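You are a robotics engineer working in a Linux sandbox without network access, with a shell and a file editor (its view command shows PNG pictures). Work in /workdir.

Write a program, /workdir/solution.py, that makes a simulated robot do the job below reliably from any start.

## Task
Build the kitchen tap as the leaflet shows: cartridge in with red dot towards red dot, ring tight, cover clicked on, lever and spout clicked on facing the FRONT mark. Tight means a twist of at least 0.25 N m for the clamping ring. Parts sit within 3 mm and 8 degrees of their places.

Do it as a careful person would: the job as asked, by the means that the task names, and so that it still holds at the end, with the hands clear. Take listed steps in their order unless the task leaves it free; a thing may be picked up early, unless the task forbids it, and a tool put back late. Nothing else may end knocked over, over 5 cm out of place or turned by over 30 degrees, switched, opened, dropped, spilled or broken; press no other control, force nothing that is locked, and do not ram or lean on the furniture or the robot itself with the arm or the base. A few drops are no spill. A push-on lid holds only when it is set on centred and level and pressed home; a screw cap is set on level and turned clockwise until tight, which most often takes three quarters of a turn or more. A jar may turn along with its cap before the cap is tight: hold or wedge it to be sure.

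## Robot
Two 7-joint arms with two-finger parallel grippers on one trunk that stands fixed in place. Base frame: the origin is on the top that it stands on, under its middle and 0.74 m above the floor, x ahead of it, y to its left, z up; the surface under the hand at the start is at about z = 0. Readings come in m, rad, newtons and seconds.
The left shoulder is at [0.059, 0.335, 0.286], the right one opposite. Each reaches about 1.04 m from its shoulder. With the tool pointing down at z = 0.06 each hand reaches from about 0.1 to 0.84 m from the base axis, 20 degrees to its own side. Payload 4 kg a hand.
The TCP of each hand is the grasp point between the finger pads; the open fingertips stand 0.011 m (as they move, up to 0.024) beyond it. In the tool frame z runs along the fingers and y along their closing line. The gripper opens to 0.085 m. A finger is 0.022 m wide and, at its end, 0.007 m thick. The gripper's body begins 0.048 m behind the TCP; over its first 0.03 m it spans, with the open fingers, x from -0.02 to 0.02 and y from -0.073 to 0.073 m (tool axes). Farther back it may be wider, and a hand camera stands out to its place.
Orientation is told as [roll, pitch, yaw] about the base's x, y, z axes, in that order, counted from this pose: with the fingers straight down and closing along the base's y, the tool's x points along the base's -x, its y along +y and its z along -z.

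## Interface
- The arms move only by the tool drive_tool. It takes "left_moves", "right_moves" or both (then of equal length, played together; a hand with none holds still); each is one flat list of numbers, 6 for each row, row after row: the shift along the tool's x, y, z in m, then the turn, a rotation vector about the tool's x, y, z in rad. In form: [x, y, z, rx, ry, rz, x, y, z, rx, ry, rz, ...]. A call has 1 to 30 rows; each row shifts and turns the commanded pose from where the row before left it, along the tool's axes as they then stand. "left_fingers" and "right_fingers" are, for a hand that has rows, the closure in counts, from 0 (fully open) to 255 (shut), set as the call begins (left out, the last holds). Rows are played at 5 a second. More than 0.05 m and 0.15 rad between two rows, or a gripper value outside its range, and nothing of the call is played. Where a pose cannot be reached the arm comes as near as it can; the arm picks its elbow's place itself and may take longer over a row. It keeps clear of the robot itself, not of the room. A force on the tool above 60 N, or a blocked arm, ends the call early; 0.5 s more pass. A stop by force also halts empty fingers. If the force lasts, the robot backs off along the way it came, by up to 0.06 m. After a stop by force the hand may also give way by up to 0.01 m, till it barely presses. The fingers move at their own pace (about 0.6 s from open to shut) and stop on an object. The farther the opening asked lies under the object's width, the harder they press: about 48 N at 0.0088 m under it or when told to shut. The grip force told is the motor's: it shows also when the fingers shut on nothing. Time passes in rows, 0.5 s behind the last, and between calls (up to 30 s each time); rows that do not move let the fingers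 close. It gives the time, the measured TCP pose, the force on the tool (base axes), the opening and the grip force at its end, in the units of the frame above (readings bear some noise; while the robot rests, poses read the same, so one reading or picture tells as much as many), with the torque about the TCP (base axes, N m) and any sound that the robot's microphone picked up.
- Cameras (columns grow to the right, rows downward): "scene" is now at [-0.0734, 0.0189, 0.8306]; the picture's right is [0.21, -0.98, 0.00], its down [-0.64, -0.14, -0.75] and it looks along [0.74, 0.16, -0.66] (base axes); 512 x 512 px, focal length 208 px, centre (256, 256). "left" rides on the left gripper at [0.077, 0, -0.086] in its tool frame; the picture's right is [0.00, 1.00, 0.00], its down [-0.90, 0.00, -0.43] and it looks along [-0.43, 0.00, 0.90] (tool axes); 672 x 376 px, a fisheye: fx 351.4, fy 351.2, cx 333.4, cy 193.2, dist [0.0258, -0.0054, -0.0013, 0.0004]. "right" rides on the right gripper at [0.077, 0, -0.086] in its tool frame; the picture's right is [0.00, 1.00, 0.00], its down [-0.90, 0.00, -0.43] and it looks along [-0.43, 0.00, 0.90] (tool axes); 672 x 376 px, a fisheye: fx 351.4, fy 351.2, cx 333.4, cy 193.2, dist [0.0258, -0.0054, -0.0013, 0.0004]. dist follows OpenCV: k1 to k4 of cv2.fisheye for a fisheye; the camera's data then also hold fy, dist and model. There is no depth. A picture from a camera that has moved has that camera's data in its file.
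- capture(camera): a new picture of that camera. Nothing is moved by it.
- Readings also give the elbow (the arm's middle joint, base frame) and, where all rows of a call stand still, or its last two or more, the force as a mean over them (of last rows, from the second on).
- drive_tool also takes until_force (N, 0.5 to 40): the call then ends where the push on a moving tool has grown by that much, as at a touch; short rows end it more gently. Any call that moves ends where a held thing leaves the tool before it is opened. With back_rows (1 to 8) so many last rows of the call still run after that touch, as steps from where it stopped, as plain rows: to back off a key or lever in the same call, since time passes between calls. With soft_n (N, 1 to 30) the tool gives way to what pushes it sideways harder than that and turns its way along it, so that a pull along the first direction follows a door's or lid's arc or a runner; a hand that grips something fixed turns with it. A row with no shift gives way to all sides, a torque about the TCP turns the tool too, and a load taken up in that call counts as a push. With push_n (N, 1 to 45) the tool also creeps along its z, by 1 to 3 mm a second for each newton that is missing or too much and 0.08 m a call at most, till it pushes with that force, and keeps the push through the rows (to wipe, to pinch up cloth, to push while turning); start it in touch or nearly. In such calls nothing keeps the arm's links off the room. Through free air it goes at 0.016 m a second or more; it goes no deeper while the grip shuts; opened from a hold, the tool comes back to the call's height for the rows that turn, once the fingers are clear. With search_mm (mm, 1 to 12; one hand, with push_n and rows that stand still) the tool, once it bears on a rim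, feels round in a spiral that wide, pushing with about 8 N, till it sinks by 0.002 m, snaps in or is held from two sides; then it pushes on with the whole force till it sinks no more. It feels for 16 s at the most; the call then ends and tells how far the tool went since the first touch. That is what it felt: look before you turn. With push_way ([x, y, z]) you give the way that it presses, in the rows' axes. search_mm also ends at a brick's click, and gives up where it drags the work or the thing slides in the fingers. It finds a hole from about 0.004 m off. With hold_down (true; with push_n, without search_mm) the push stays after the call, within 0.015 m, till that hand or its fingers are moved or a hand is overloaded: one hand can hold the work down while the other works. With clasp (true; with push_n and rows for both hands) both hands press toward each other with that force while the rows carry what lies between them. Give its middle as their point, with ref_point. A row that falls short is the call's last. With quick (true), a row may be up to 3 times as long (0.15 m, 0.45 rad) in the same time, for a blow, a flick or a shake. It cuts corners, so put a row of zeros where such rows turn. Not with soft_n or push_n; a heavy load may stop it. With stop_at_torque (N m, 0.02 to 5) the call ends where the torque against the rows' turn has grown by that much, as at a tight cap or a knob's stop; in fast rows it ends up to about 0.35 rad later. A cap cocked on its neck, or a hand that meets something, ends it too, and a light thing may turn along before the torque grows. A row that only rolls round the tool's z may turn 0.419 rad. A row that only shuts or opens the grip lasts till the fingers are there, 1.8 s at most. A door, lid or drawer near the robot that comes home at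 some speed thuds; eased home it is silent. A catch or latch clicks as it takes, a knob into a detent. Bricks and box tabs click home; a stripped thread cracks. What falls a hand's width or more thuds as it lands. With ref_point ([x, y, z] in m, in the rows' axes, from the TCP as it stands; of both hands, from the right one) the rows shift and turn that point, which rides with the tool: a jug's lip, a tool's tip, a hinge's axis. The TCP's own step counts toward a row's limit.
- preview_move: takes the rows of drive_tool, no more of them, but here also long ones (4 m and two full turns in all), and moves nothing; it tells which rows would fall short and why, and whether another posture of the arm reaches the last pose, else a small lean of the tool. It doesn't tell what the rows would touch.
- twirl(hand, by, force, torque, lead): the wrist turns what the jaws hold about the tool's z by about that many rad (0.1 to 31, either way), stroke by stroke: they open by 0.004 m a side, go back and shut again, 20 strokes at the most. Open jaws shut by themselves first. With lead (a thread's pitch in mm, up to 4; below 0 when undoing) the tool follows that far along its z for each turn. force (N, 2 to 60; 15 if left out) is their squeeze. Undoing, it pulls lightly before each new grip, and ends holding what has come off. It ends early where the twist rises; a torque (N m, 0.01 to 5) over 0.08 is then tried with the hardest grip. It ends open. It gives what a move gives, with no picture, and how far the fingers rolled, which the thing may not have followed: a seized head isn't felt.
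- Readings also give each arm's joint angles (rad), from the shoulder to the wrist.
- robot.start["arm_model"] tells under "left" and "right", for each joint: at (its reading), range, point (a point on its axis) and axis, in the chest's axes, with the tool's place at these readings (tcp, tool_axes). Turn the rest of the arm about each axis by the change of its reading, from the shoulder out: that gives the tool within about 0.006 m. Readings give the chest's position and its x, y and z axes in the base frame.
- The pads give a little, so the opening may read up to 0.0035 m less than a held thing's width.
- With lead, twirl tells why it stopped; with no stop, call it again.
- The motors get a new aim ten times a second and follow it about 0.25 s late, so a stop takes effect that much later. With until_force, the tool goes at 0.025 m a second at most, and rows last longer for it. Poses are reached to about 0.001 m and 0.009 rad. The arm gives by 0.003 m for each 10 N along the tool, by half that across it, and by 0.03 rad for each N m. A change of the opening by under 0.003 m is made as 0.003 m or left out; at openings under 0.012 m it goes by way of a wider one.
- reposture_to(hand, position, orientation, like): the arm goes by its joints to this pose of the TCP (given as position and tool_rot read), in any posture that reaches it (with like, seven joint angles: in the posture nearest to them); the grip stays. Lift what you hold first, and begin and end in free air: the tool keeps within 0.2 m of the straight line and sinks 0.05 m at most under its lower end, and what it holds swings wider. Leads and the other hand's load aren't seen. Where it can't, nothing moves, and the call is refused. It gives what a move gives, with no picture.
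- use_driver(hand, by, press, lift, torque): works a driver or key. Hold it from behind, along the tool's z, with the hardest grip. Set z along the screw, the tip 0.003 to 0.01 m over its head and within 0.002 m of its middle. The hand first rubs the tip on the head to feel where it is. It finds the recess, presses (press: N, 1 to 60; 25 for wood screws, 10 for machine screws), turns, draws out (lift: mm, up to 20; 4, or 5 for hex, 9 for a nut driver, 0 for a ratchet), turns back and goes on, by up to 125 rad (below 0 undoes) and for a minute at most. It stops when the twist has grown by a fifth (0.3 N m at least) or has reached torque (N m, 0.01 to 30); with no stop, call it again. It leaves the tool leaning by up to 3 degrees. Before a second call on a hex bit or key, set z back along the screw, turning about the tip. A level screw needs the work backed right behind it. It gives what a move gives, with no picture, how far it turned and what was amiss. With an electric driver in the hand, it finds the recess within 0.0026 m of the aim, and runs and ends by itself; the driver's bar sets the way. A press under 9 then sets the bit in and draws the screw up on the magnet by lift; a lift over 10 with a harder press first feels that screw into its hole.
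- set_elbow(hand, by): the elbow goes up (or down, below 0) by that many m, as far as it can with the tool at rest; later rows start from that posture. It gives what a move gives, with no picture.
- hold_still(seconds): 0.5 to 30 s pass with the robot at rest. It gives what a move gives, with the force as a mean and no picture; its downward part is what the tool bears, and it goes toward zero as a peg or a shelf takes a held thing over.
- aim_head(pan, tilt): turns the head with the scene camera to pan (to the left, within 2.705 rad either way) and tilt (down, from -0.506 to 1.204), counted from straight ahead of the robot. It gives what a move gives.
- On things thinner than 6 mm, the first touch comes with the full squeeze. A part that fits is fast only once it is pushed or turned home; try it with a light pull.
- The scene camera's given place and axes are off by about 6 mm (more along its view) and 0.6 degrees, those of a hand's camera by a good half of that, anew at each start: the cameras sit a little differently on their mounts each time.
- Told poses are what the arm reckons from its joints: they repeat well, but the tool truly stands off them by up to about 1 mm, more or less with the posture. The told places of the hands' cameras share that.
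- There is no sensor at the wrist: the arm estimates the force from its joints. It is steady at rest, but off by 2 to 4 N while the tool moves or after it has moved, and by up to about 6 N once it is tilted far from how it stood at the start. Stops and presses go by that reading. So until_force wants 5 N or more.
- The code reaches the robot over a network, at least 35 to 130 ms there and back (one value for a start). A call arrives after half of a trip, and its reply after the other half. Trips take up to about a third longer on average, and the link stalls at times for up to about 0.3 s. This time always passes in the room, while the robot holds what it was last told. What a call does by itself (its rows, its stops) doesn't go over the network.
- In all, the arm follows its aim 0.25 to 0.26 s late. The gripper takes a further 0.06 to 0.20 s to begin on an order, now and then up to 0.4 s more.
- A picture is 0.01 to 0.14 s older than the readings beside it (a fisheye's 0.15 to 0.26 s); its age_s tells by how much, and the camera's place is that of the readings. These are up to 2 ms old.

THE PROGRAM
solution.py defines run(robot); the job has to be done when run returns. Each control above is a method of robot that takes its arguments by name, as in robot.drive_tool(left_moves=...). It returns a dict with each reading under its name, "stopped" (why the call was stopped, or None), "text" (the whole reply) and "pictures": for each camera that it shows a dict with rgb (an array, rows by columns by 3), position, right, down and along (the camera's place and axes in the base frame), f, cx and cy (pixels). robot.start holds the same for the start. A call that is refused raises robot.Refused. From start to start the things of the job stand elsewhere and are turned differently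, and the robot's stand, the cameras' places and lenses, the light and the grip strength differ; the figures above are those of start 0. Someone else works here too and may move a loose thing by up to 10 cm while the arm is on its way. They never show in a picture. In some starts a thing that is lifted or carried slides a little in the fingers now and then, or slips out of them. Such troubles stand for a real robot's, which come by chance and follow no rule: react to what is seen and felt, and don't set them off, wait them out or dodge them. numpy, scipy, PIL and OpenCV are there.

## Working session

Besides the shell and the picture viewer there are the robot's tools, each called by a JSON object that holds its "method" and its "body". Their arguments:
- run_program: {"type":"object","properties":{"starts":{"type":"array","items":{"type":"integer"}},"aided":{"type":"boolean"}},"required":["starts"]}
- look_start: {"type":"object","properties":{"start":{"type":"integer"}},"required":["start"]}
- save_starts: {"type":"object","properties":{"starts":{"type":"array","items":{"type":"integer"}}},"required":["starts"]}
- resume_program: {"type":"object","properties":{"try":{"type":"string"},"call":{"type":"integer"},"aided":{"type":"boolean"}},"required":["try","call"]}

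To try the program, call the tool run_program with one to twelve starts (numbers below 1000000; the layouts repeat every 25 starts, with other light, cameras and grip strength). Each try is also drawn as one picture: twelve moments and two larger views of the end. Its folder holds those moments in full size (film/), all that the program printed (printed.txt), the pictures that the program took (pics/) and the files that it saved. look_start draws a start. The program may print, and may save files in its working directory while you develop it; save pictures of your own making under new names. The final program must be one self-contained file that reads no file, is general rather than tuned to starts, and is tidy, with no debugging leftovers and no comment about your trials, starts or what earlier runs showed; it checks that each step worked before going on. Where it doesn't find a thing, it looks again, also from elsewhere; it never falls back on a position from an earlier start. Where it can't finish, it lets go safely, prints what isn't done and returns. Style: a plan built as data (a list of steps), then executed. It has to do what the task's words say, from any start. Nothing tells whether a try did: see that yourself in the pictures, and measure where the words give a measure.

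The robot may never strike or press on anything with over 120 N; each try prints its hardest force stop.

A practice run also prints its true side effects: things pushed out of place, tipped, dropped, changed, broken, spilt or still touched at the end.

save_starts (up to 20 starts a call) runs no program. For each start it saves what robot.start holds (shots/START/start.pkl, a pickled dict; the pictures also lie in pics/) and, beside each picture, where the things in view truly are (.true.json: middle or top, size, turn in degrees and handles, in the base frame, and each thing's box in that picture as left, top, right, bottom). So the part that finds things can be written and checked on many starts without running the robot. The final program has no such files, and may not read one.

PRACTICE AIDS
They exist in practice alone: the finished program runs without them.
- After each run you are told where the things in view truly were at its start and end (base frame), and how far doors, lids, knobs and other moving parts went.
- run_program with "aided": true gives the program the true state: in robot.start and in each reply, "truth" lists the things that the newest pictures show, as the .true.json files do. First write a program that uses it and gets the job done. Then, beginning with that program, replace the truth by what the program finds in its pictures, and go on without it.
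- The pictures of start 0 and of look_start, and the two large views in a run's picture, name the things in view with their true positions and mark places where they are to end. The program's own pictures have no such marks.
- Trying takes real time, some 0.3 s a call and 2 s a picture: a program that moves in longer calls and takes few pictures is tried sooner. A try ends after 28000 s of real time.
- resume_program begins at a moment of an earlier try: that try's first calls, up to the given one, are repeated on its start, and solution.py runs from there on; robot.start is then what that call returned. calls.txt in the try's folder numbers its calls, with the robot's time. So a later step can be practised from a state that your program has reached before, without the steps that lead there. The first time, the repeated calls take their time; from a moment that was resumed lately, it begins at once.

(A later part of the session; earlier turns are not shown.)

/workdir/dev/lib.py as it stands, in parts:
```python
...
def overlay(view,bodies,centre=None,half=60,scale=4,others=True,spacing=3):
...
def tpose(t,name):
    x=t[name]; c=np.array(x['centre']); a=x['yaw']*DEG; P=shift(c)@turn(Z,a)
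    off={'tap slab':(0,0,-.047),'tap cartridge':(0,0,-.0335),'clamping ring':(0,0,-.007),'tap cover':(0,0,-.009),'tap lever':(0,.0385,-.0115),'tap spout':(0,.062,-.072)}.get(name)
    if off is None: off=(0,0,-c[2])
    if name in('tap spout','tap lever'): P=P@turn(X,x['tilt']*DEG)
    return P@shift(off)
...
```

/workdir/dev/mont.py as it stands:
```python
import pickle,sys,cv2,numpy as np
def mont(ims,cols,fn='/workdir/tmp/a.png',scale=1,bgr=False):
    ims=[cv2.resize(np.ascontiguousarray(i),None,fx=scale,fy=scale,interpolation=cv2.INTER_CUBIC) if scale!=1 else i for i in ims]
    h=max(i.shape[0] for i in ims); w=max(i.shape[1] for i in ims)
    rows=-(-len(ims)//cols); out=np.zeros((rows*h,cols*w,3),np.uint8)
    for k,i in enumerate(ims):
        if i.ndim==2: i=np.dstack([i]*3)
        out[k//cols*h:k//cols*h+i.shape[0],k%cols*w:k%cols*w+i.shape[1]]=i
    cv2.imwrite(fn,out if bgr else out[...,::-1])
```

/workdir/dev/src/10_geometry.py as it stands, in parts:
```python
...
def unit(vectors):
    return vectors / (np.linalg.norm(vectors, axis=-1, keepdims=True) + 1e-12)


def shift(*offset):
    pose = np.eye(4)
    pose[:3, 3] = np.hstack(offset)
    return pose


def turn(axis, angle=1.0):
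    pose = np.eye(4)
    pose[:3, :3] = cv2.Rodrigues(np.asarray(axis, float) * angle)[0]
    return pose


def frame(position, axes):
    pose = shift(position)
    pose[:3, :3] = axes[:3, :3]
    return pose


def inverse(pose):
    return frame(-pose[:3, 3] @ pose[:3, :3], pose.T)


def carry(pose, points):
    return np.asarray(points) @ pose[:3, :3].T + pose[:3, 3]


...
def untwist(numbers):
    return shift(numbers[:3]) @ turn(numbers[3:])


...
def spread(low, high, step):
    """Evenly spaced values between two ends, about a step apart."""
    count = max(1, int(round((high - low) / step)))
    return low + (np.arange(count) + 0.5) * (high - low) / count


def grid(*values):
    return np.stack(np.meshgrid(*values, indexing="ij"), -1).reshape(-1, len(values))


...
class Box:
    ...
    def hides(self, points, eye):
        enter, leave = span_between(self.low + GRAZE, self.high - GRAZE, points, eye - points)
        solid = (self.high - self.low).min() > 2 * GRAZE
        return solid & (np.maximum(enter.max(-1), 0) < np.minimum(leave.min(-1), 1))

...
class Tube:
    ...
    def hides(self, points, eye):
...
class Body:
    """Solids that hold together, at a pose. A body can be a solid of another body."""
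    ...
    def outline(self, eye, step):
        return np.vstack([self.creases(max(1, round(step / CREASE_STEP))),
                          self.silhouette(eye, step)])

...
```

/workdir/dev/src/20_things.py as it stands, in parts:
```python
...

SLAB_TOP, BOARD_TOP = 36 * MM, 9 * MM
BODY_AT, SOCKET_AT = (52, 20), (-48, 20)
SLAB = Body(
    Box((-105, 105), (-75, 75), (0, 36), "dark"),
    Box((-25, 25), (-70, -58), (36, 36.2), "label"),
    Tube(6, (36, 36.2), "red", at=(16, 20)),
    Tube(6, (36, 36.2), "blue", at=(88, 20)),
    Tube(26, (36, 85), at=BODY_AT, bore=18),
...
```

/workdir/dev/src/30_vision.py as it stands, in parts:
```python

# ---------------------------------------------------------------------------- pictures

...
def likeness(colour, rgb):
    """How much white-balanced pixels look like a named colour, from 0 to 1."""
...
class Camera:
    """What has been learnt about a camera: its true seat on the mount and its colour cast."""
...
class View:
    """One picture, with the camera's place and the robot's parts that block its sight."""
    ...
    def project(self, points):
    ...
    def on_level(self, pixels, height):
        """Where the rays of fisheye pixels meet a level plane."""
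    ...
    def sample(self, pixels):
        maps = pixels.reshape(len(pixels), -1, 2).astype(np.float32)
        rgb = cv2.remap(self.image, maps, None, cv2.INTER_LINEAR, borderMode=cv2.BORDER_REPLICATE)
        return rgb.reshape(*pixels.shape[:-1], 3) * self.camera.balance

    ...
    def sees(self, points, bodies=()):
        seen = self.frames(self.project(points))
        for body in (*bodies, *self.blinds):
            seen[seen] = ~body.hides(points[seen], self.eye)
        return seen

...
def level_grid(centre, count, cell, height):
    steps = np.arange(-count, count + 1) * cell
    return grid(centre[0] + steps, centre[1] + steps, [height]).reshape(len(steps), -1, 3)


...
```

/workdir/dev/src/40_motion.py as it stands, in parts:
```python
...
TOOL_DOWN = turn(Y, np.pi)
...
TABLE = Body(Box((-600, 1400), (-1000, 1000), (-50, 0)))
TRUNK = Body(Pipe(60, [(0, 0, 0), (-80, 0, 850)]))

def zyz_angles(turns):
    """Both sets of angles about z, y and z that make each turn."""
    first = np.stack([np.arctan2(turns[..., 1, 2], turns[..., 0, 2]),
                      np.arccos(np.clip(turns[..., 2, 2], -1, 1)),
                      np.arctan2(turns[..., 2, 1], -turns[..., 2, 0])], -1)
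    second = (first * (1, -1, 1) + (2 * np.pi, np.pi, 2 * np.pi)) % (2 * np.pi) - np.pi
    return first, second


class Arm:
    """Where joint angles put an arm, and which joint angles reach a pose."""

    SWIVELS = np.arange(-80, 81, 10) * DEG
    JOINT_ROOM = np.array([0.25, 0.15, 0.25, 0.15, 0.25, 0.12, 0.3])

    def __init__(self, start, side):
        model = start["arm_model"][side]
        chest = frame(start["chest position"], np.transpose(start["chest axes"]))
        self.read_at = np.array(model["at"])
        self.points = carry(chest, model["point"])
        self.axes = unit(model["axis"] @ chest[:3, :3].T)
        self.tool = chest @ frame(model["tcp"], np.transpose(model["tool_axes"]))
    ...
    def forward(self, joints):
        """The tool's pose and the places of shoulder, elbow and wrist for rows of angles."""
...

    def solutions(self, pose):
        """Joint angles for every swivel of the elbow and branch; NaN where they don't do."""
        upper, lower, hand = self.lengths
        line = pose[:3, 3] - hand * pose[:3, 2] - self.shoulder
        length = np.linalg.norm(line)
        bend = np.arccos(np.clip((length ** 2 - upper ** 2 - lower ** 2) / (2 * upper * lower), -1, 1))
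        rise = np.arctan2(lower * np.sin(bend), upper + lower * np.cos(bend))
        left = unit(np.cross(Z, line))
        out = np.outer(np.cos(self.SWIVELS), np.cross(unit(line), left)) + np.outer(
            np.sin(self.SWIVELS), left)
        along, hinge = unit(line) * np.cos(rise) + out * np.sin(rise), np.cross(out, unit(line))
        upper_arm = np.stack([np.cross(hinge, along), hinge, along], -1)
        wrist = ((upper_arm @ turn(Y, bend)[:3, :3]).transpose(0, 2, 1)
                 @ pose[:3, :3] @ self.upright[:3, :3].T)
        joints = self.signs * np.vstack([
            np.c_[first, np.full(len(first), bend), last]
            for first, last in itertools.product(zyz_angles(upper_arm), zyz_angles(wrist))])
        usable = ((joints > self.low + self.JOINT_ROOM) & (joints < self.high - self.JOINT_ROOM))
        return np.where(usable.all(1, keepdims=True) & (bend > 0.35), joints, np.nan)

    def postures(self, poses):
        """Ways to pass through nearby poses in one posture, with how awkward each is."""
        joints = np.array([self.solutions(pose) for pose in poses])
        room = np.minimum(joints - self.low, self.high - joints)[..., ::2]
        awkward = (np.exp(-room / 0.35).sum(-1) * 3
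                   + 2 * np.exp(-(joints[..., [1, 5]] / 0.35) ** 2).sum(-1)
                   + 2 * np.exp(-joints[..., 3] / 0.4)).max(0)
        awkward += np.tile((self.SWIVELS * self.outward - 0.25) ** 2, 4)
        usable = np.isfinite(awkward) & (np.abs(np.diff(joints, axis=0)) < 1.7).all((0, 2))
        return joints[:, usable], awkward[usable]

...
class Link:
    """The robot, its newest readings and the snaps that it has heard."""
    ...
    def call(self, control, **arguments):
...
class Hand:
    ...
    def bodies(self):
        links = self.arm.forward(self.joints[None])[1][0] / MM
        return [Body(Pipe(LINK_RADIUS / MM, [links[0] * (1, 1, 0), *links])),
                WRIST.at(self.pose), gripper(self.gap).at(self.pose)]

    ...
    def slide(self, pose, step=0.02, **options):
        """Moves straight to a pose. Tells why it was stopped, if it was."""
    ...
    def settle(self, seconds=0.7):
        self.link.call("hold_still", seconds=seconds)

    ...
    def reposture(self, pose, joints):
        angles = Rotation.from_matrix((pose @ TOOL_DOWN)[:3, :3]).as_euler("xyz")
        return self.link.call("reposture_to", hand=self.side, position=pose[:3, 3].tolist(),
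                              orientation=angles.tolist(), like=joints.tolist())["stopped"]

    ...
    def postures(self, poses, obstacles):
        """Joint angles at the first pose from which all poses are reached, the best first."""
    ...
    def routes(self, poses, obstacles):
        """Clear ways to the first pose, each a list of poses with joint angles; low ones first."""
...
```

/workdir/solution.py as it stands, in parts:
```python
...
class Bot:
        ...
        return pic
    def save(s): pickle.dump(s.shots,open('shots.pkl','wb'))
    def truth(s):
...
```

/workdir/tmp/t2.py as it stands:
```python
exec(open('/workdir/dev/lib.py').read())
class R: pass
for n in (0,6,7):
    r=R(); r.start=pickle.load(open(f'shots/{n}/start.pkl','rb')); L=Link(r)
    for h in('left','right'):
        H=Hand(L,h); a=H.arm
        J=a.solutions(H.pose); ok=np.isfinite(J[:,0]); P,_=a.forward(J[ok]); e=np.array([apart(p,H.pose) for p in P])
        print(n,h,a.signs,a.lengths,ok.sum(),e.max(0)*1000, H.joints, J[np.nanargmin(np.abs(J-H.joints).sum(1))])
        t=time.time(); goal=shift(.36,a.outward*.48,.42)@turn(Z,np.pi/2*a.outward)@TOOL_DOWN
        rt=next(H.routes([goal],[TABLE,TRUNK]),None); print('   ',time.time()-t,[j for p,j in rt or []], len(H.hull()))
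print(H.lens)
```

```bash
cd /workdir/dev/src
python - <<'E'
s=open('40_motion.py').read()
i=s.index('    def solutions(self, pose):'); j=s.index('    def postures(self, poses):')
s=s[:i]+'''    def solutions(self, pose):
        """Joint angles for every swivel of the elbow and every branch; NaN where they don't do."""
        upper, lower, hand = self.lengths
        swivel, flip_shoulder, flip_wrist = self.CHOICES.T[..., None]
        line = np.tile(pose[:3, 3] - hand * pose[:3, 2] - self.shoulder, (len(swivel), 1))
        for _ in range(3):
            squared = (line ** 2).sum(1, keepdims=True)
            bend = np.arccos(np.clip((squared - upper ** 2 - lower ** 2) / (2 * upper * lower), -1, 1))
            rise = np.arctan2(lower * np.sin(bend), upper + lower * np.cos(bend))
            left = unit(np.cross(Z, line))
            out = np.cross(unit(line), left) * np.cos(swivel) + left * np.sin(swivel)
            along, hinge = unit(line) * np.cos(rise) + out * np.sin(rise), np.cross(out, unit(line))
            upper_arm = np.stack([np.cross(hinge, along), hinge, along], -1)
            forearm = upper_arm @ Rotation.from_rotvec(bend * Y).as_matrix()
            wrist = forearm.transpose(0, 2, 1) @ pose[:3, :3] @ self.upright[:3, :3].T
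            joints = self.signs * np.c_[zyz_angles(upper_arm, flip_shoulder), bend,
                                        zyz_angles(wrist, flip_wrist)]
            miss = pose[:3, 3] - self.forward(joints)[0][:, :3, 3]
            line = line + miss
        usable = ((joints > self.low + self.JOINT_ROOM) & (joints < self.high - self.JOINT_ROOM)
                  & (np.linalg.norm(miss, axis=1, keepdims=True) < 0.008))
        return np.where(usable.all(1, keepdims=True), joints, np.nan)

'''+s[j:]
i=s.index('def zyz_angles'); j=s.index('class Arm:')
s=s[:i]+'''def zyz_angles(turns, flipped):
    """The angles about z, y and z that make each turn; flipped picks the other of the two sets."""
    angles = np.c_[np.arctan2(turns[:, 1, 2], turns[:, 0, 2]),
                   np.arccos(np.clip(turns[:, 2, 2], -1, 1)),
                   np.arctan2(turns[:, 2, 1], -turns[:, 2, 0])]
    other = (angles * (1, -1, 1) + (2 * np.pi, np.pi, 2 * np.pi)) % (2 * np.pi) - np.pi
    return np.where(flipped, other, angles)


'''+s[j:]
s=s.replace('''    SWIVELS = np.arange(-80, 81, 10) * DEG
    JOINT_ROOM = np.array([0.25, 0.15, 0.25, 0.15, 0.25, 0.12, 0.3])''','''    CHOICES = grid(np.arange(-80, 81, 10) * DEG, (0, 1), (0, 1))
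    JOINT_ROOM = np.array([0.25, 0.15, 0.25, 0.2, 0.25, 0.12, 0.3])''')
s=s.replace("awkward += np.tile((self.SWIVELS * self.outward - 0.25) ** 2, 4)","awkward += (self.CHOICES[:, 0] * self.outward - 0.25) ** 2")
open('40_motion.py','w').write(s)
E
cat >> 30_vision.py <<'E'


class Field:
    """Level slices through pictures of a square of the table, to sweep shapes across."""

    DIRECTIONS = 8
    SLICE = 4 * MM

    def __init__(self, views, centre, half, cell):
        self.views, self.centre, self.cell = views, centre, cell
        self.count = int(half / cell)
        self.slices, self.charts = {}, {}

    def slice(self, level):
        """For each view: its colours on a level, their gradients' moments and where it sees."""
        if level not in self.slices:
            points = level_grid(self.centre, self.count, self.cell, level * self.SLICE)
            self.slices[level] = []
            for view in self.views:
                rgb = view.sample(view.project(points))
                dx, dy = np.gradient(cv2.GaussianBlur(rgb, (0, 0), 0.6), axis=(0, 1))
                moments = cv2.GaussianBlur(np.dstack([(dx * dx).sum(-1), 2 * (dx * dy).sum(-1),
                                                      (dy * dy).sum(-1)]), (0, 0), 0.9)
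                coarse = points[::4, ::4]
                seen = view.sees(coarse.reshape(-1, 3)).reshape(coarse.shape[:2])
                seen = cv2.erode(cv2.resize(seen.astype(np.float32), rgb.shape[:2]), None)
                self.slices[level].append((rgb, moments, seen))
        return self.slices[level]

    def chart(self, level, feature):
        """How strongly a colour, or an edge of a numbered direction, shows on a level."""
        def respond(rgb, moments):
            if isinstance(feature, str):
                return 0.6 * likeness(feature, rgb)
            cos, sin = np.cos(feature * np.pi / self.DIRECTIONS), np.sin(feature * np.pi / self.DIRECTIONS)
            across = np.maximum(moments @ np.float32([sin * sin, -cos * sin, cos * cos]), 0)
            along = np.maximum(moments @ np.float32([cos * cos, cos * sin, sin * sin]), 0)
            return cv2.GaussianBlur(across / (across + 5 * along + 60), (0, 0), 0.6)

        if (level, feature) not in self.charts:
            shown = sum(respond(rgb, moments) * seen for rgb, moments, seen in self.slice(level))
            seen = sum(seen for _, _, seen in self.slice(level))
            self.charts[level, feature] = np.float32(shown / (seen + 0.5))
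        return self.charts[level, feature]

    def score(self, points, features):
        """The mean response at the points, for every shift of them across the field."""
        size = 2 * self.count + 1
        total = np.zeros((size, size), np.float32)
        cells = np.rint(points / (self.cell, self.cell, self.SLICE)).astype(int).tolist()
        for (i, j, level), feature in zip(cells, features):
            total[max(0, -i):size - max(0, i), max(0, -j):size - max(0, j)] += self.chart(
                level, feature)[max(0, i):size - max(0, -i), max(0, j):size - max(0, -j)]
        return total / len(points)

    def sweep(self, shape, rest, floors, symmetry=1, keep=3):
        """The likeliest poses of a shape that lies in one way on one of the floors."""
        skin = shape.at(rest).skin(0.004)
        middle = (skin.min(0) + skin.max(0)) / 2
        body = shape.at(shift(-middle[:2], -skin[:, 2].min()) @ rest)
        radius = np.linalg.norm(skin[:, :2] - middle[:2], axis=1).max()
        sky = np.array([0.3, 0.2, 10])
        lines = body.outline(sky, self.cell)
        lines = lines[~body.hides(lines[:, :3], sky) & (np.abs(lines[:, 5]) < 0.5)]
        lines = lines[::len(lines) // 70 + 1]
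        patches = [(colour, points[~body.hides(points, sky)]) for colour, points in body.patches(self.cell)]
        shades = [(colour, point) for colour, points in patches for point in points]
        shades = shades[::len(shades) // 35 + 1]
        points = np.vstack([lines[:, :3]] + [point for _, point in shades])
        peaks = []
        yaws = spread(0, 2 * np.pi / symmetry, 2.2 * self.cell / radius)
        for floor, yaw in itertools.product(floors, yaws):
            bins = np.rint((np.arctan2(lines[:, 4], lines[:, 3]) + yaw) / np.pi * self.DIRECTIONS)
            features = (bins.astype(int) % self.DIRECTIONS).tolist() + [colour for colour, _ in shades]
            total = self.score(carry(shift(0, 0, floor) @ turn(Z, yaw), points), features)
            for _ in range(keep):
                _, best, _, (j, i) = cv2.minMaxLoc(total)
                cv2.circle(total, (j, i), int(radius / 2 / self.cell), 0, -1)
                place = self.centre[:2] + (np.array([i, j]) - self.count) * self.cell
                peaks.append((best, shift(place, floor) @ turn(Z, yaw)))
        found = []
        for best, pose in sorted(peaks, key=lambda peak: -peak[0]):
            if all(distance > radius / 2 or (angle > 1 and symmetry == 1)
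                   for distance, angle in (apart(pose, other) for _, other in found)):
                found.append((best, pose))
            if len(found) == keep:
                break
        return [(best, pose @ body.pose) for best, pose in found]


def calibrate(views, slab):
    """Finds a hand camera's true seat from the slab's speckles, and its colour cast from the stone.

    Tells whether the pictures agreed.
    """
    camera, sift = views[0].camera, cv2.SIFT_create(contrastThreshold=0.02)
    cell, count = 0.5 * MM, 260
    points = level_grid(slab.pose[:3, 3], count, cell, SLAB_TOP)
    on_top = (np.abs(carry(slab.back, points)[..., :2]) < (0.098, 0.068)).all(-1)
    marks, stone = [], []
    for view in views:
        rgb = view.sample(view.project(points)) / camera.balance
        keys, looks = sift.detectAndCompute(np.uint8(rgb.mean(-1)), np.uint8(on_top))
        if len(keys) < 20:
            continue
        cells = np.array([key.pt[::-1] for key in keys]) - 0.25
        places = points[0, 0] + np.c_[cells * cell, np.zeros(len(cells))]
        seen = view.sees(places + 2 * MM * Z, [slab])
        if seen.sum() >= 20:
            marks.append((view, places[seen], looks[seen]))
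            stone.append(np.median(rgb[on_top], axis=0))
    pairs = []
    for (one, here, one_looks), (other, there, other_looks) in itertools.combinations(marks, 2):
        matches = [(best.queryIdx, best.trainIdx)
                   for best, second in cv2.BFMatcher().knnMatch(one_looks, other_looks, k=2)
                   if best.distance < 0.75 * second.distance
                   and np.linalg.norm(here[best.queryIdx] - there[best.trainIdx]) < 0.015]
        if len(matches) >= 8:
            first, second = np.transpose(matches)
            pairs.append((one, one.project(here[first]), other, other.project(there[second])))
    if len(pairs) < len(views):
        return False
    doubt = np.r_[[4 * MM] * 3, [0.5 * DEG] * 3, MM]

    def misfit(errors):
        camera.mount = untwist(errors[:6] * doubt[:6])
        height = SLAB_TOP + errors[6] * doubt[6]
        gaps = [(one.on_level(here, height) - other.on_level(there, height))[:, :2].ravel()
                / np.sqrt(len(here) / 20 + 1) for one, here, other, there in pairs]
        return np.r_[np.hstack(gaps) / (0.5 * MM), errors / 2]

    errors = least_squares(misfit, np.zeros(7), loss="soft_l1").x
    errors = least_squares(misfit, errors, loss="cauchy").x
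    camera.calibrated = np.median(np.abs(misfit(errors))) < 0.5
    grey = np.median(stone, axis=0)
    camera.balance = np.float32(grey.mean() / grey * STONE_TINT)
    return camera.calibrated
E
sed -i 's/^SLAB_TOP, BOARD_TOP = 36 \* MM, 9 \* MM/&\nSTONE_TINT = np.array([1.0, 0.98, 1.02])/' 20_things.py
cd /workdir; python tmp/t2.py | head -4
cat > dev/collect1.py <<'E'


import pickle
def truth_pose(x):
    c=np.array(x['centre']); return shift(c[:2],0)@turn(Z,x['yaw']*DEG)
def vantage(hand,target,distance,lean,azimuth):
    out=turn(Z,azimuth)[:3,0]*np.sin(lean)+Z*np.cos(lean)
    right=turn(Z,azimuth)[:3,1]*-1
    cam=frame(target+out*distance,np.c_[right,np.cross(-out,right),-out])@turn(X,-6*DEG)
    return cam@inverse(hand.lens)
def run(robot):
    L=Link(robot); H={s:Hand(L,s) for s in('left','right')}; shots=[]
    T={x['name']:x for x in robot.start['truth']}
    def go(h,pose,obs):
        o=H['left' if h.side=='right' else 'right']
        r=next(h.routes([pose],obs+[TRUNK]+o.bodies()),None)
        if r is None: return False
        for p,j in r:
            try: st=h.reposture(p,j)
            except Setback as e: print('refused',str(e)[:200]); return False
            if st or np.abs(h.joints-j).max()>.15: print('stop',st,j.round(2),h.joints)
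        return True
    def park(h,obs): return go(h,shift(.36,h.arm.outward*.48,.42)@turn(Z,-np.pi/2*h.arm.outward)@TOOL_DOWN,obs)
    low=[Body(Box((150,1400),(-1000,1000),(-50,300)))]
    for h in H.values(): h.slide(shift(0,0,.42-h.pose[2,3])@h.pose,0.04)
    for h in H.values(): print('park',park(h,low),L.readings['t'])
    L.call('aim_head',pan=0,tilt=.85); H['left'].settle()
    r=robot.capture(camera='scene'); shots.append(dict(tag='scene',cam='scene',pic=r['pictures']['scene'],truth=r['truth'],read={k:v for k,v in L.readings.items() if k!='pictures'}))
    T.update({x['name']:x for x in r['truth']})
    obs=[TABLE,SLAB.at(truth_pose(T['tap slab'])),Body(Box((-220,220),(-110,110),(0,275))).at(truth_pose(T['tap leaflet']))]
    obs+=[Body(Box((-20,20),(-80,80),(0,160))).at(truth_pose(T['tap spout']))]
    def views(h,tag,target,specs):
        az0=np.arctan2(*(target-h.arm.shoulder)[1::-1])
        for dist,lean,az,off in specs:
            for d in (0,15,-15,30,-30,50,-50):
                if go(h,vantage(h,target+np.r_[off,0],dist,lean*DEG,az0+(az+d)*DEG),obs):
                    h.settle(); r=robot.capture(camera=h.side); shots.append(dict(tag=tag,cam=h.side,pic=r['pictures'][h.side],truth=r['truth'],tool=h.pose,gap=h.gap)); break
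            else: print('no view',h.side,tag,az)
    c=lambda n,z:np.r_[T[n]['centre'][:2],z]
    for side,board,parts in(('right','valve parts board',('tap cartridge','clamping ring','tap cover')),('left','spout parts board',('tap lever',))):
        h=H[side]
        views(h,'slab',c('tap slab',.036),[(.27,15,-130,(.03,0)),(.23,40,-75,(0,.04)),(.2,20,-20,(-.03,0)),(.24,42,30,(0,-.04)),(.2,22,80,(.02,.02)),(.25,35,130,(0,0))])
        views(h,board,c(board,.02),[(.34,18,110,(0,0)),(.34,18,0,(0,0)),(.34,18,-110,(0,0))])
        views(h,parts[0],c(parts[0],.025),[(.2,30,-100,(0,0)),(.2,30,0,(0,0)),(.2,30,100,(0,0))])
        print('park',park(h,obs),L.readings['t'])
    pickle.dump(shots,open('shots.pkl','wb'))
E
cat > dev/build.sh <<'E'
#!/bin/bash
# build.sh [extra dev files...] -> /workdir/solution.py
cd /workdir/dev; cat src/*.py "$@" > /workdir/solution.py; python -c "import ast;ast.parse(open('/workdir/solution.py').read())"
E
chmod +x dev/build.sh; dev/build.sh collect1.py
cat > tmp/t3.py <<'E'
exec(open('/workdir/dev/lib.py').read()); exec(open('dev/collect1.py').read())
class R: pass
r=R(); r.start=pickle.load(open(f'shots/0/start.pkl','rb')); L=Link(r); h=Hand(L,'left')
print(vantage(h,np.array([.5,0,0]),.3,25*DEG,0))
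E
python tmp/t3.py
```

```text
0 left [-1.  1.  1.  1.  1.  1.  1.] [0.42 0.31 0.31] 46 [0.08 1.09] [-0.14  0.29 -0.72  1.58  0.19  1.34  2.55] [-0.02  0.26 -0.54  1.59  0.14  1.33  2.6 ]
    0.02096247673034668 [array([-1.55,  0.42, -1.65,  1.42,  0.42,  1.74,  1.55])] 530
0 right [ 1.  1. -1.  1. -1.  1. -1.] [0.42 0.31 0.31] 46 [0.04 0.83] [-0.43  0.57 -1.07  1.53  0.5   1.34  2.46] [-0.4   0.53 -0.99  1.53  0.45  1.32  2.5 ]
    0.010775089263916016 [array([-1.51,  0.51, -1.76,  1.42,  0.52,  1.8 ,  1.42])] 530
[[ 1.    0.   -0.1   0.54]
 [ 0.   -1.   -0.   -0.  ]
 [-0.1   0.   -1.    0.19]
 [ 0.    0.    0.    1.  ]]
```

{"method": "run_program", "body": {"starts": [25,28,31,48,32,35], "aided": true}}

```text
start 25: the program ran to its end; ended at 179 s after 81 calls; force stops 0; side effects: none; picture: runs/017_start25/film.png
truly, at the start (base frame, m): tap slab middle [0.54, 0.008, 0.047], turned 6.0 degrees; tap cartridge middle [0.568, -0.271, 0.052], turned 80.0 degrees; clamping ring middle [0.586, -0.174, 0.016], turned -144.0 degrees; tap cover middle [0.477, -0.212, 0.018], turned 80.0 degrees; tap lever middle [0.496, 0.161, 0.011], turned 26.0 degrees; tap spout middle [0.505, 0.335, 0.08], turned 90.0 degrees; tap leaflet middle [0.249, -0.058, 0.133], turned 88.0 degrees; spout parts board middle [0.51, 0.29, 0.018], turned 90.0 degrees; valve parts board middle [0.521, -0.22, 0.009], turned 80.0 degrees
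truly, at the end (base frame, m): tap slab middle [0.54, 0.008, 0.047], turned 6.0 degrees; tap cartridge middle [0.568, -0.271, 0.052], turned 80.0 degrees; clamping ring middle [0.586, -0.174, 0.016], turned -144.0 degrees; tap cover middle [0.477, -0.212, 0.018], turned 80.0 degrees; tap lever middle [0.496, 0.161, 0.011], turned 26.0 degrees; tap spout middle [0.505, 0.335, 0.08], turned 90.0 degrees
park True 14.3
park True 27.0
park True 103.8
park True 179.2

start 28: the program ran to its end; ended at 177 s after 82 calls; force stops 0; side effects: none; picture: runs/017_start28/film.png
truly, at the start (base frame, m): tap slab middle [0.468, 0.001, 0.047], turned 43.0 degrees; tap cartridge middle [0.315, -0.215, 0.052], turned 45.0 degrees; clamping ring middle [0.374, -0.155, 0.016], turned 45.0 degrees; tap cover middle [0.274, -0.114, 0.018], turned 45.0 degrees; tap lever middle [0.583, 0.178, 0.015], turned -52.0 degrees; tap spout middle [0.67, 0.244, 0.08], turned 56.0 degrees; tap leaflet middle [0.34, 0.277, 0.133], turned 41.0 degrees; valve parts board middle [0.306, -0.146, 0.009], turned 45.0 degrees; spout parts board middle [0.649, 0.204, 0.018], turned 56.0 degrees
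truly, at the end (base frame, m): tap slab middle [0.468, 0.001, 0.047], turned 43.0 degrees; tap cartridge middle [0.315, -0.215, 0.052], turned 45.0 degrees; clamping ring middle [0.374, -0.155, 0.016], turned 45.0 degrees; tap cover middle [0.274, -0.114, 0.018], turned 45.0 degrees; tap lever middle [0.583, 0.178, 0.015], turned -52.0 degrees; tap spout middle [0.67, 0.244, 0.08], turned 56.0 degrees; tap leaflet middle [0.34, 0.277, 0.133], turned 41.0 degrees
park True 15.1
park True 27.6
park True 100.8
park True 177.3

start 31: the program ran to its end; ended at 169 s after 83 calls; force stops 0; side effects: none; picture: runs/017_start31/film.png
truly, at the start (base frame, m): tap slab middle [0.441, 0.07, 0.047], turned 133.0 degrees; tap cartridge middle [0.224, -0.129, 0.035], turned -4.0 degrees; clamping ring middle [0.29, -0.131, 0.016], turned -164.0 degrees; tap cover middle [0.213, -0.09, 0.018], turned 47.0 degrees; tap lever middle [0.581, 0.231, 0.029], turned 52.0 degrees; tap spout middle [0.646, 0.295, 0.08], turned 52.0 degrees; tap leaflet middle [0.287, 0.284, 0.133], turned 45.0 degrees; spout parts board middle [0.622, 0.257, 0.018], turned 52.0 degrees; valve parts board middle [0.246, -0.123, 0.009], turned 47.0 degrees
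truly, at the end (base frame, m): tap slab middle [0.441, 0.07, 0.047], turned 133.0 degrees; tap cartridge middle [0.224, -0.129, 0.035], turned -4.0 degrees; clamping ring middle [0.29, -0.131, 0.016], turned -164.0 degrees; tap cover middle [0.213, -0.09, 0.018], turned 47.0 degrees; tap lever middle [0.581, 0.231, 0.029], turned 52.0 degrees; tap spout middle [0.646, 0.295, 0.08], turned 52.0 degrees; tap leaflet middle [0.287, 0.284, 0.133], turned 45.0 degrees
park True 6.7
park True 19.0
park True 91.5
park True 168.6

start 48: the program ran to its end; ended at 178 s after 81 calls; force stops 0; side effects: none; picture: runs/017_start48/film.png
truly, at the start (base frame, m): tap slab middle [0.483, -0.023, 0.047], turned -52.0 degrees; tap cartridge middle [0.341, -0.293, 0.026], turned 57.0 degrees; clamping ring middle [0.337, -0.174, 0.016], turned 54.0 degrees; tap cover middle [0.231, -0.148, 0.018], turned 54.0 degrees; tap lever middle [0.61, 0.195, 0.029], turned 43.0 degrees; tap spout middle [0.684, 0.248, 0.08], turned 43.0 degrees; spout parts board middle [0.654, 0.214, 0.018], turned 43.0 degrees; tap leaflet middle [0.242, 0.17, 0.133], turned 42.0 degrees; valve parts board middle [0.267, -0.175, 0.009], turned 54.0 degrees
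truly, at the end (base frame, m): tap slab middle [0.483, -0.023, 0.047], turned -52.0 degrees; tap cartridge middle [0.341, -0.293, 0.026], turned 57.0 degrees; clamping ring middle [0.337, -0.174, 0.016], turned 54.0 degrees; tap cover middle [0.231, -0.148, 0.018], turned 54.0 degrees; tap lever middle [0.61, 0.195, 0.029], turned 43.0 degrees; tap spout middle [0.684, 0.248, 0.08], turned 43.0 degrees
park True 15.4
park True 27.8
park True 102.7
park True 178.0

start 32: the program ran to its end; ended at 168 s after 83 calls; force stops 0; side effects: none; picture: runs/017_start32/film.png
truly, at the start (base frame, m): tap slab middle [0.419, 0.071, 0.047], turned -133.0 degrees; tap cartridge middle [0.268, -0.178, 0.052], turned 47.0 degrees; clamping ring middle [0.325, -0.117, 0.016], turned 47.0 degrees; tap cover middle [0.223, -0.08, 0.018], turned 47.0 degrees; tap lever middle [0.558, 0.193, 0.015], turned 64.0 degrees; tap spout middle [0.629, 0.269, 0.08], turned 45.0 degrees; tap leaflet middle [0.27, 0.272, 0.133], turned 40.0 degrees; spout parts board middle [0.601, 0.233, 0.018], turned 45.0 degrees; valve parts board middle [0.256, -0.11, 0.009], turned 47.0 degrees
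truly, at the end (base frame, m): tap slab middle [0.419, 0.071, 0.047], turned -133.0 degrees; tap cartridge middle [0.268, -0.178, 0.052], turned 47.0 degrees; clamping ring middle [0.325, -0.117, 0.016], turned 47.0 degrees; tap cover middle [0.223, -0.08, 0.018], turned 47.0 degrees; tap lever middle [0.558, 0.193, 0.015], turned 64.0 degrees; tap spout middle [0.629, 0.269, 0.08], turned 45.0 degrees; tap leaflet middle [0.27, 0.272, 0.133], turned 40.0 degrees
park True 15.2
park True 19.6
park True 90.2
park True 168.3

start 35: the program ran to its end; ended at 167 s after 76 calls; force stops 0; side effects: none; picture: runs/017_start35/film.png
truly, at the start (base frame, m): tap slab middle [0.421, 0.0, 0.047], turned 43.0 degrees; tap cartridge middle [0.228, -0.206, 0.052], turned 38.0 degrees; clamping ring middle [0.293, -0.165, 0.016], turned -62.0 degrees; tap cover middle [0.199, -0.102, 0.018], turned 38.0 degrees; tap lever middle [0.478, 0.199, 0.015], turned -178.0 degrees; tap spout middle [0.594, 0.233, 0.08], turned 45.0 degrees; tap leaflet middle [0.2, 0.198, 0.133], turned 47.0 degrees; spout parts board middle [0.566, 0.198, 0.018], turned 45.0 degrees; valve parts board middle [0.226, -0.137, 0.009], turned 38.0 degrees
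truly, at the end (base frame, m): tap slab middle [0.421, 0.0, 0.047], turned 43.0 degrees; tap cartridge middle [0.228, -0.206, 0.052], turned 38.0 degrees; clamping ring middle [0.293, -0.165, 0.016], turned -62.0 degrees; tap cover middle [0.199, -0.102, 0.018], turned 38.0 degrees; tap lever middle [0.478, 0.199, 0.015], turned -178.0 degrees; tap spout middle [0.594, 0.233, 0.08], turned 45.0 degrees
park True 15.1
park True 28.7
no view right tap cartridge -100
no view right tap cartridge 100
park True 90.7
park True 166.8
```

```bash
cd /workdir
cat > tmp/t4.py <<'E'
exec(open('/workdir/dev/lib.py').read())
ims=[]
for n in (25,28,31,35):
    S=pickle.load(open(f'runs/017_start{n}/shots.pkl','rb')); s=S[0]; T={x['name']:x for x in s['truth']}
    v=View(s['pic'],Camera(),[])
    B=[LEAFLET.at(tpose(T,'tap leaflet')),SLAB.at(tpose(T,'tap slab')),BOARD.at(tpose(T,'valve parts board')),BOARD.at(tpose(T,'spout parts board'))]
    ims.append(overlay(v,B,np.array([.35,.05,.05]),130,3))
mont(ims,2)
E
python tmp/t4.py
```

```text
Traceback (most recent call last):
  File "/workdir/tmp/t4.py", line 6, in <module>
    B=[LEAFLET.at(tpose(T,'tap leaflet')),SLAB.at(tpose(T,'tap slab')),BOARD.at(tpose(T,'valve parts board')),BOARD.at(tpose(T,'spout parts board'))]
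                  ~~~~~^^^^^^^^^^^^^^^^^
  File "<string>", line 17, in tpose
KeyError: 'tap leaflet'
```

View /workdir/tmp/a.png

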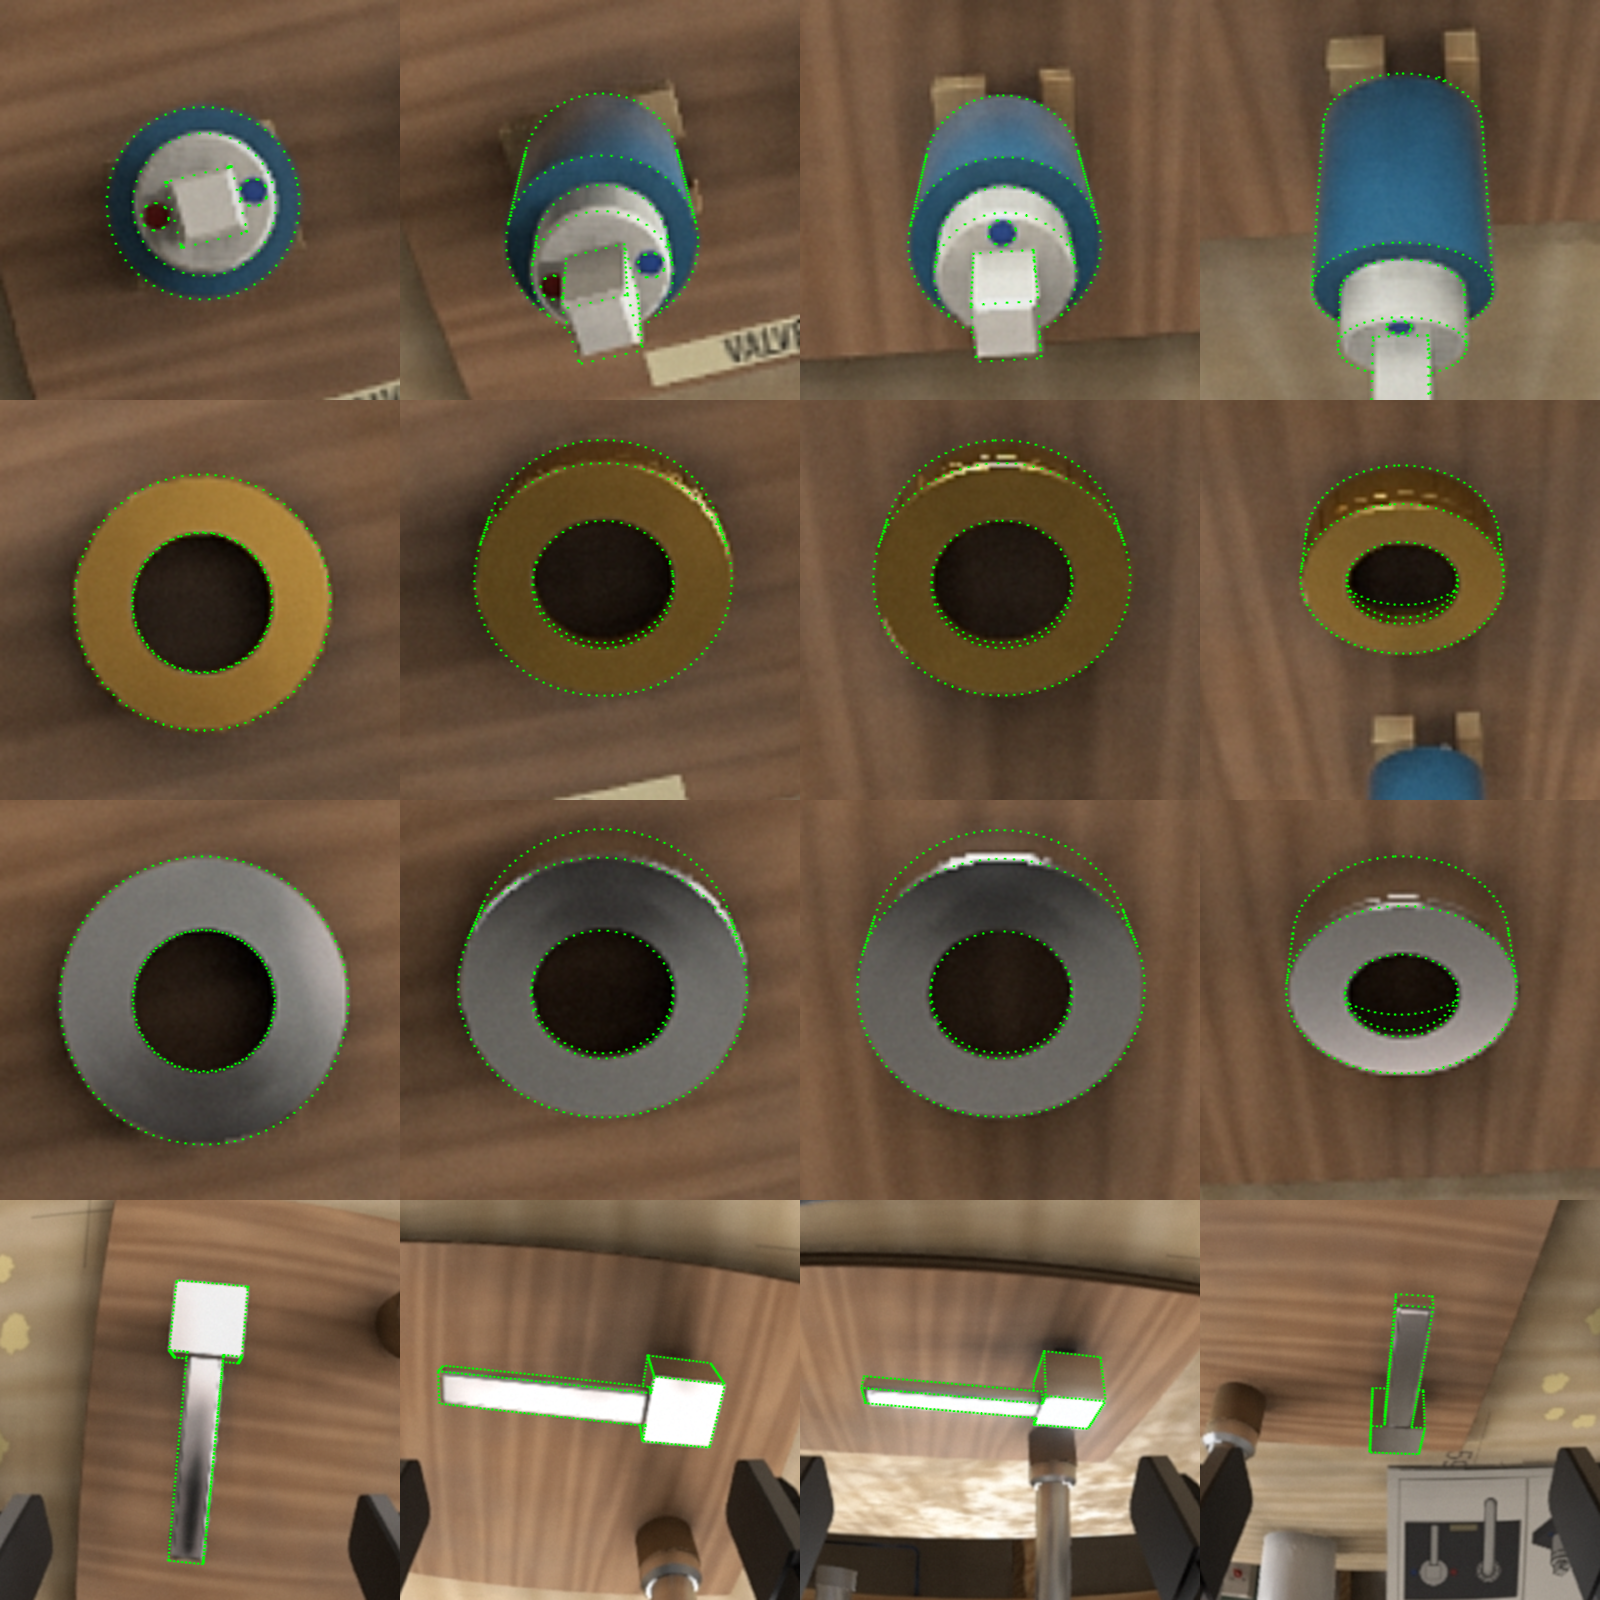

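```bash
cd /workdir; cat >> dev/lib.py <<'E'
def layout(n): return {x['name']:x for x in json.load(open(f'/workdir/shots/{n%25}/pics/000_scene.true.json'))['things']}
E
sed -i "s/T={x\['name'\]:x for x in s\['truth'\]}/T=layout(n)/" tmp/t4.py; python tmp/t4.py
```

```text
(no output)
```

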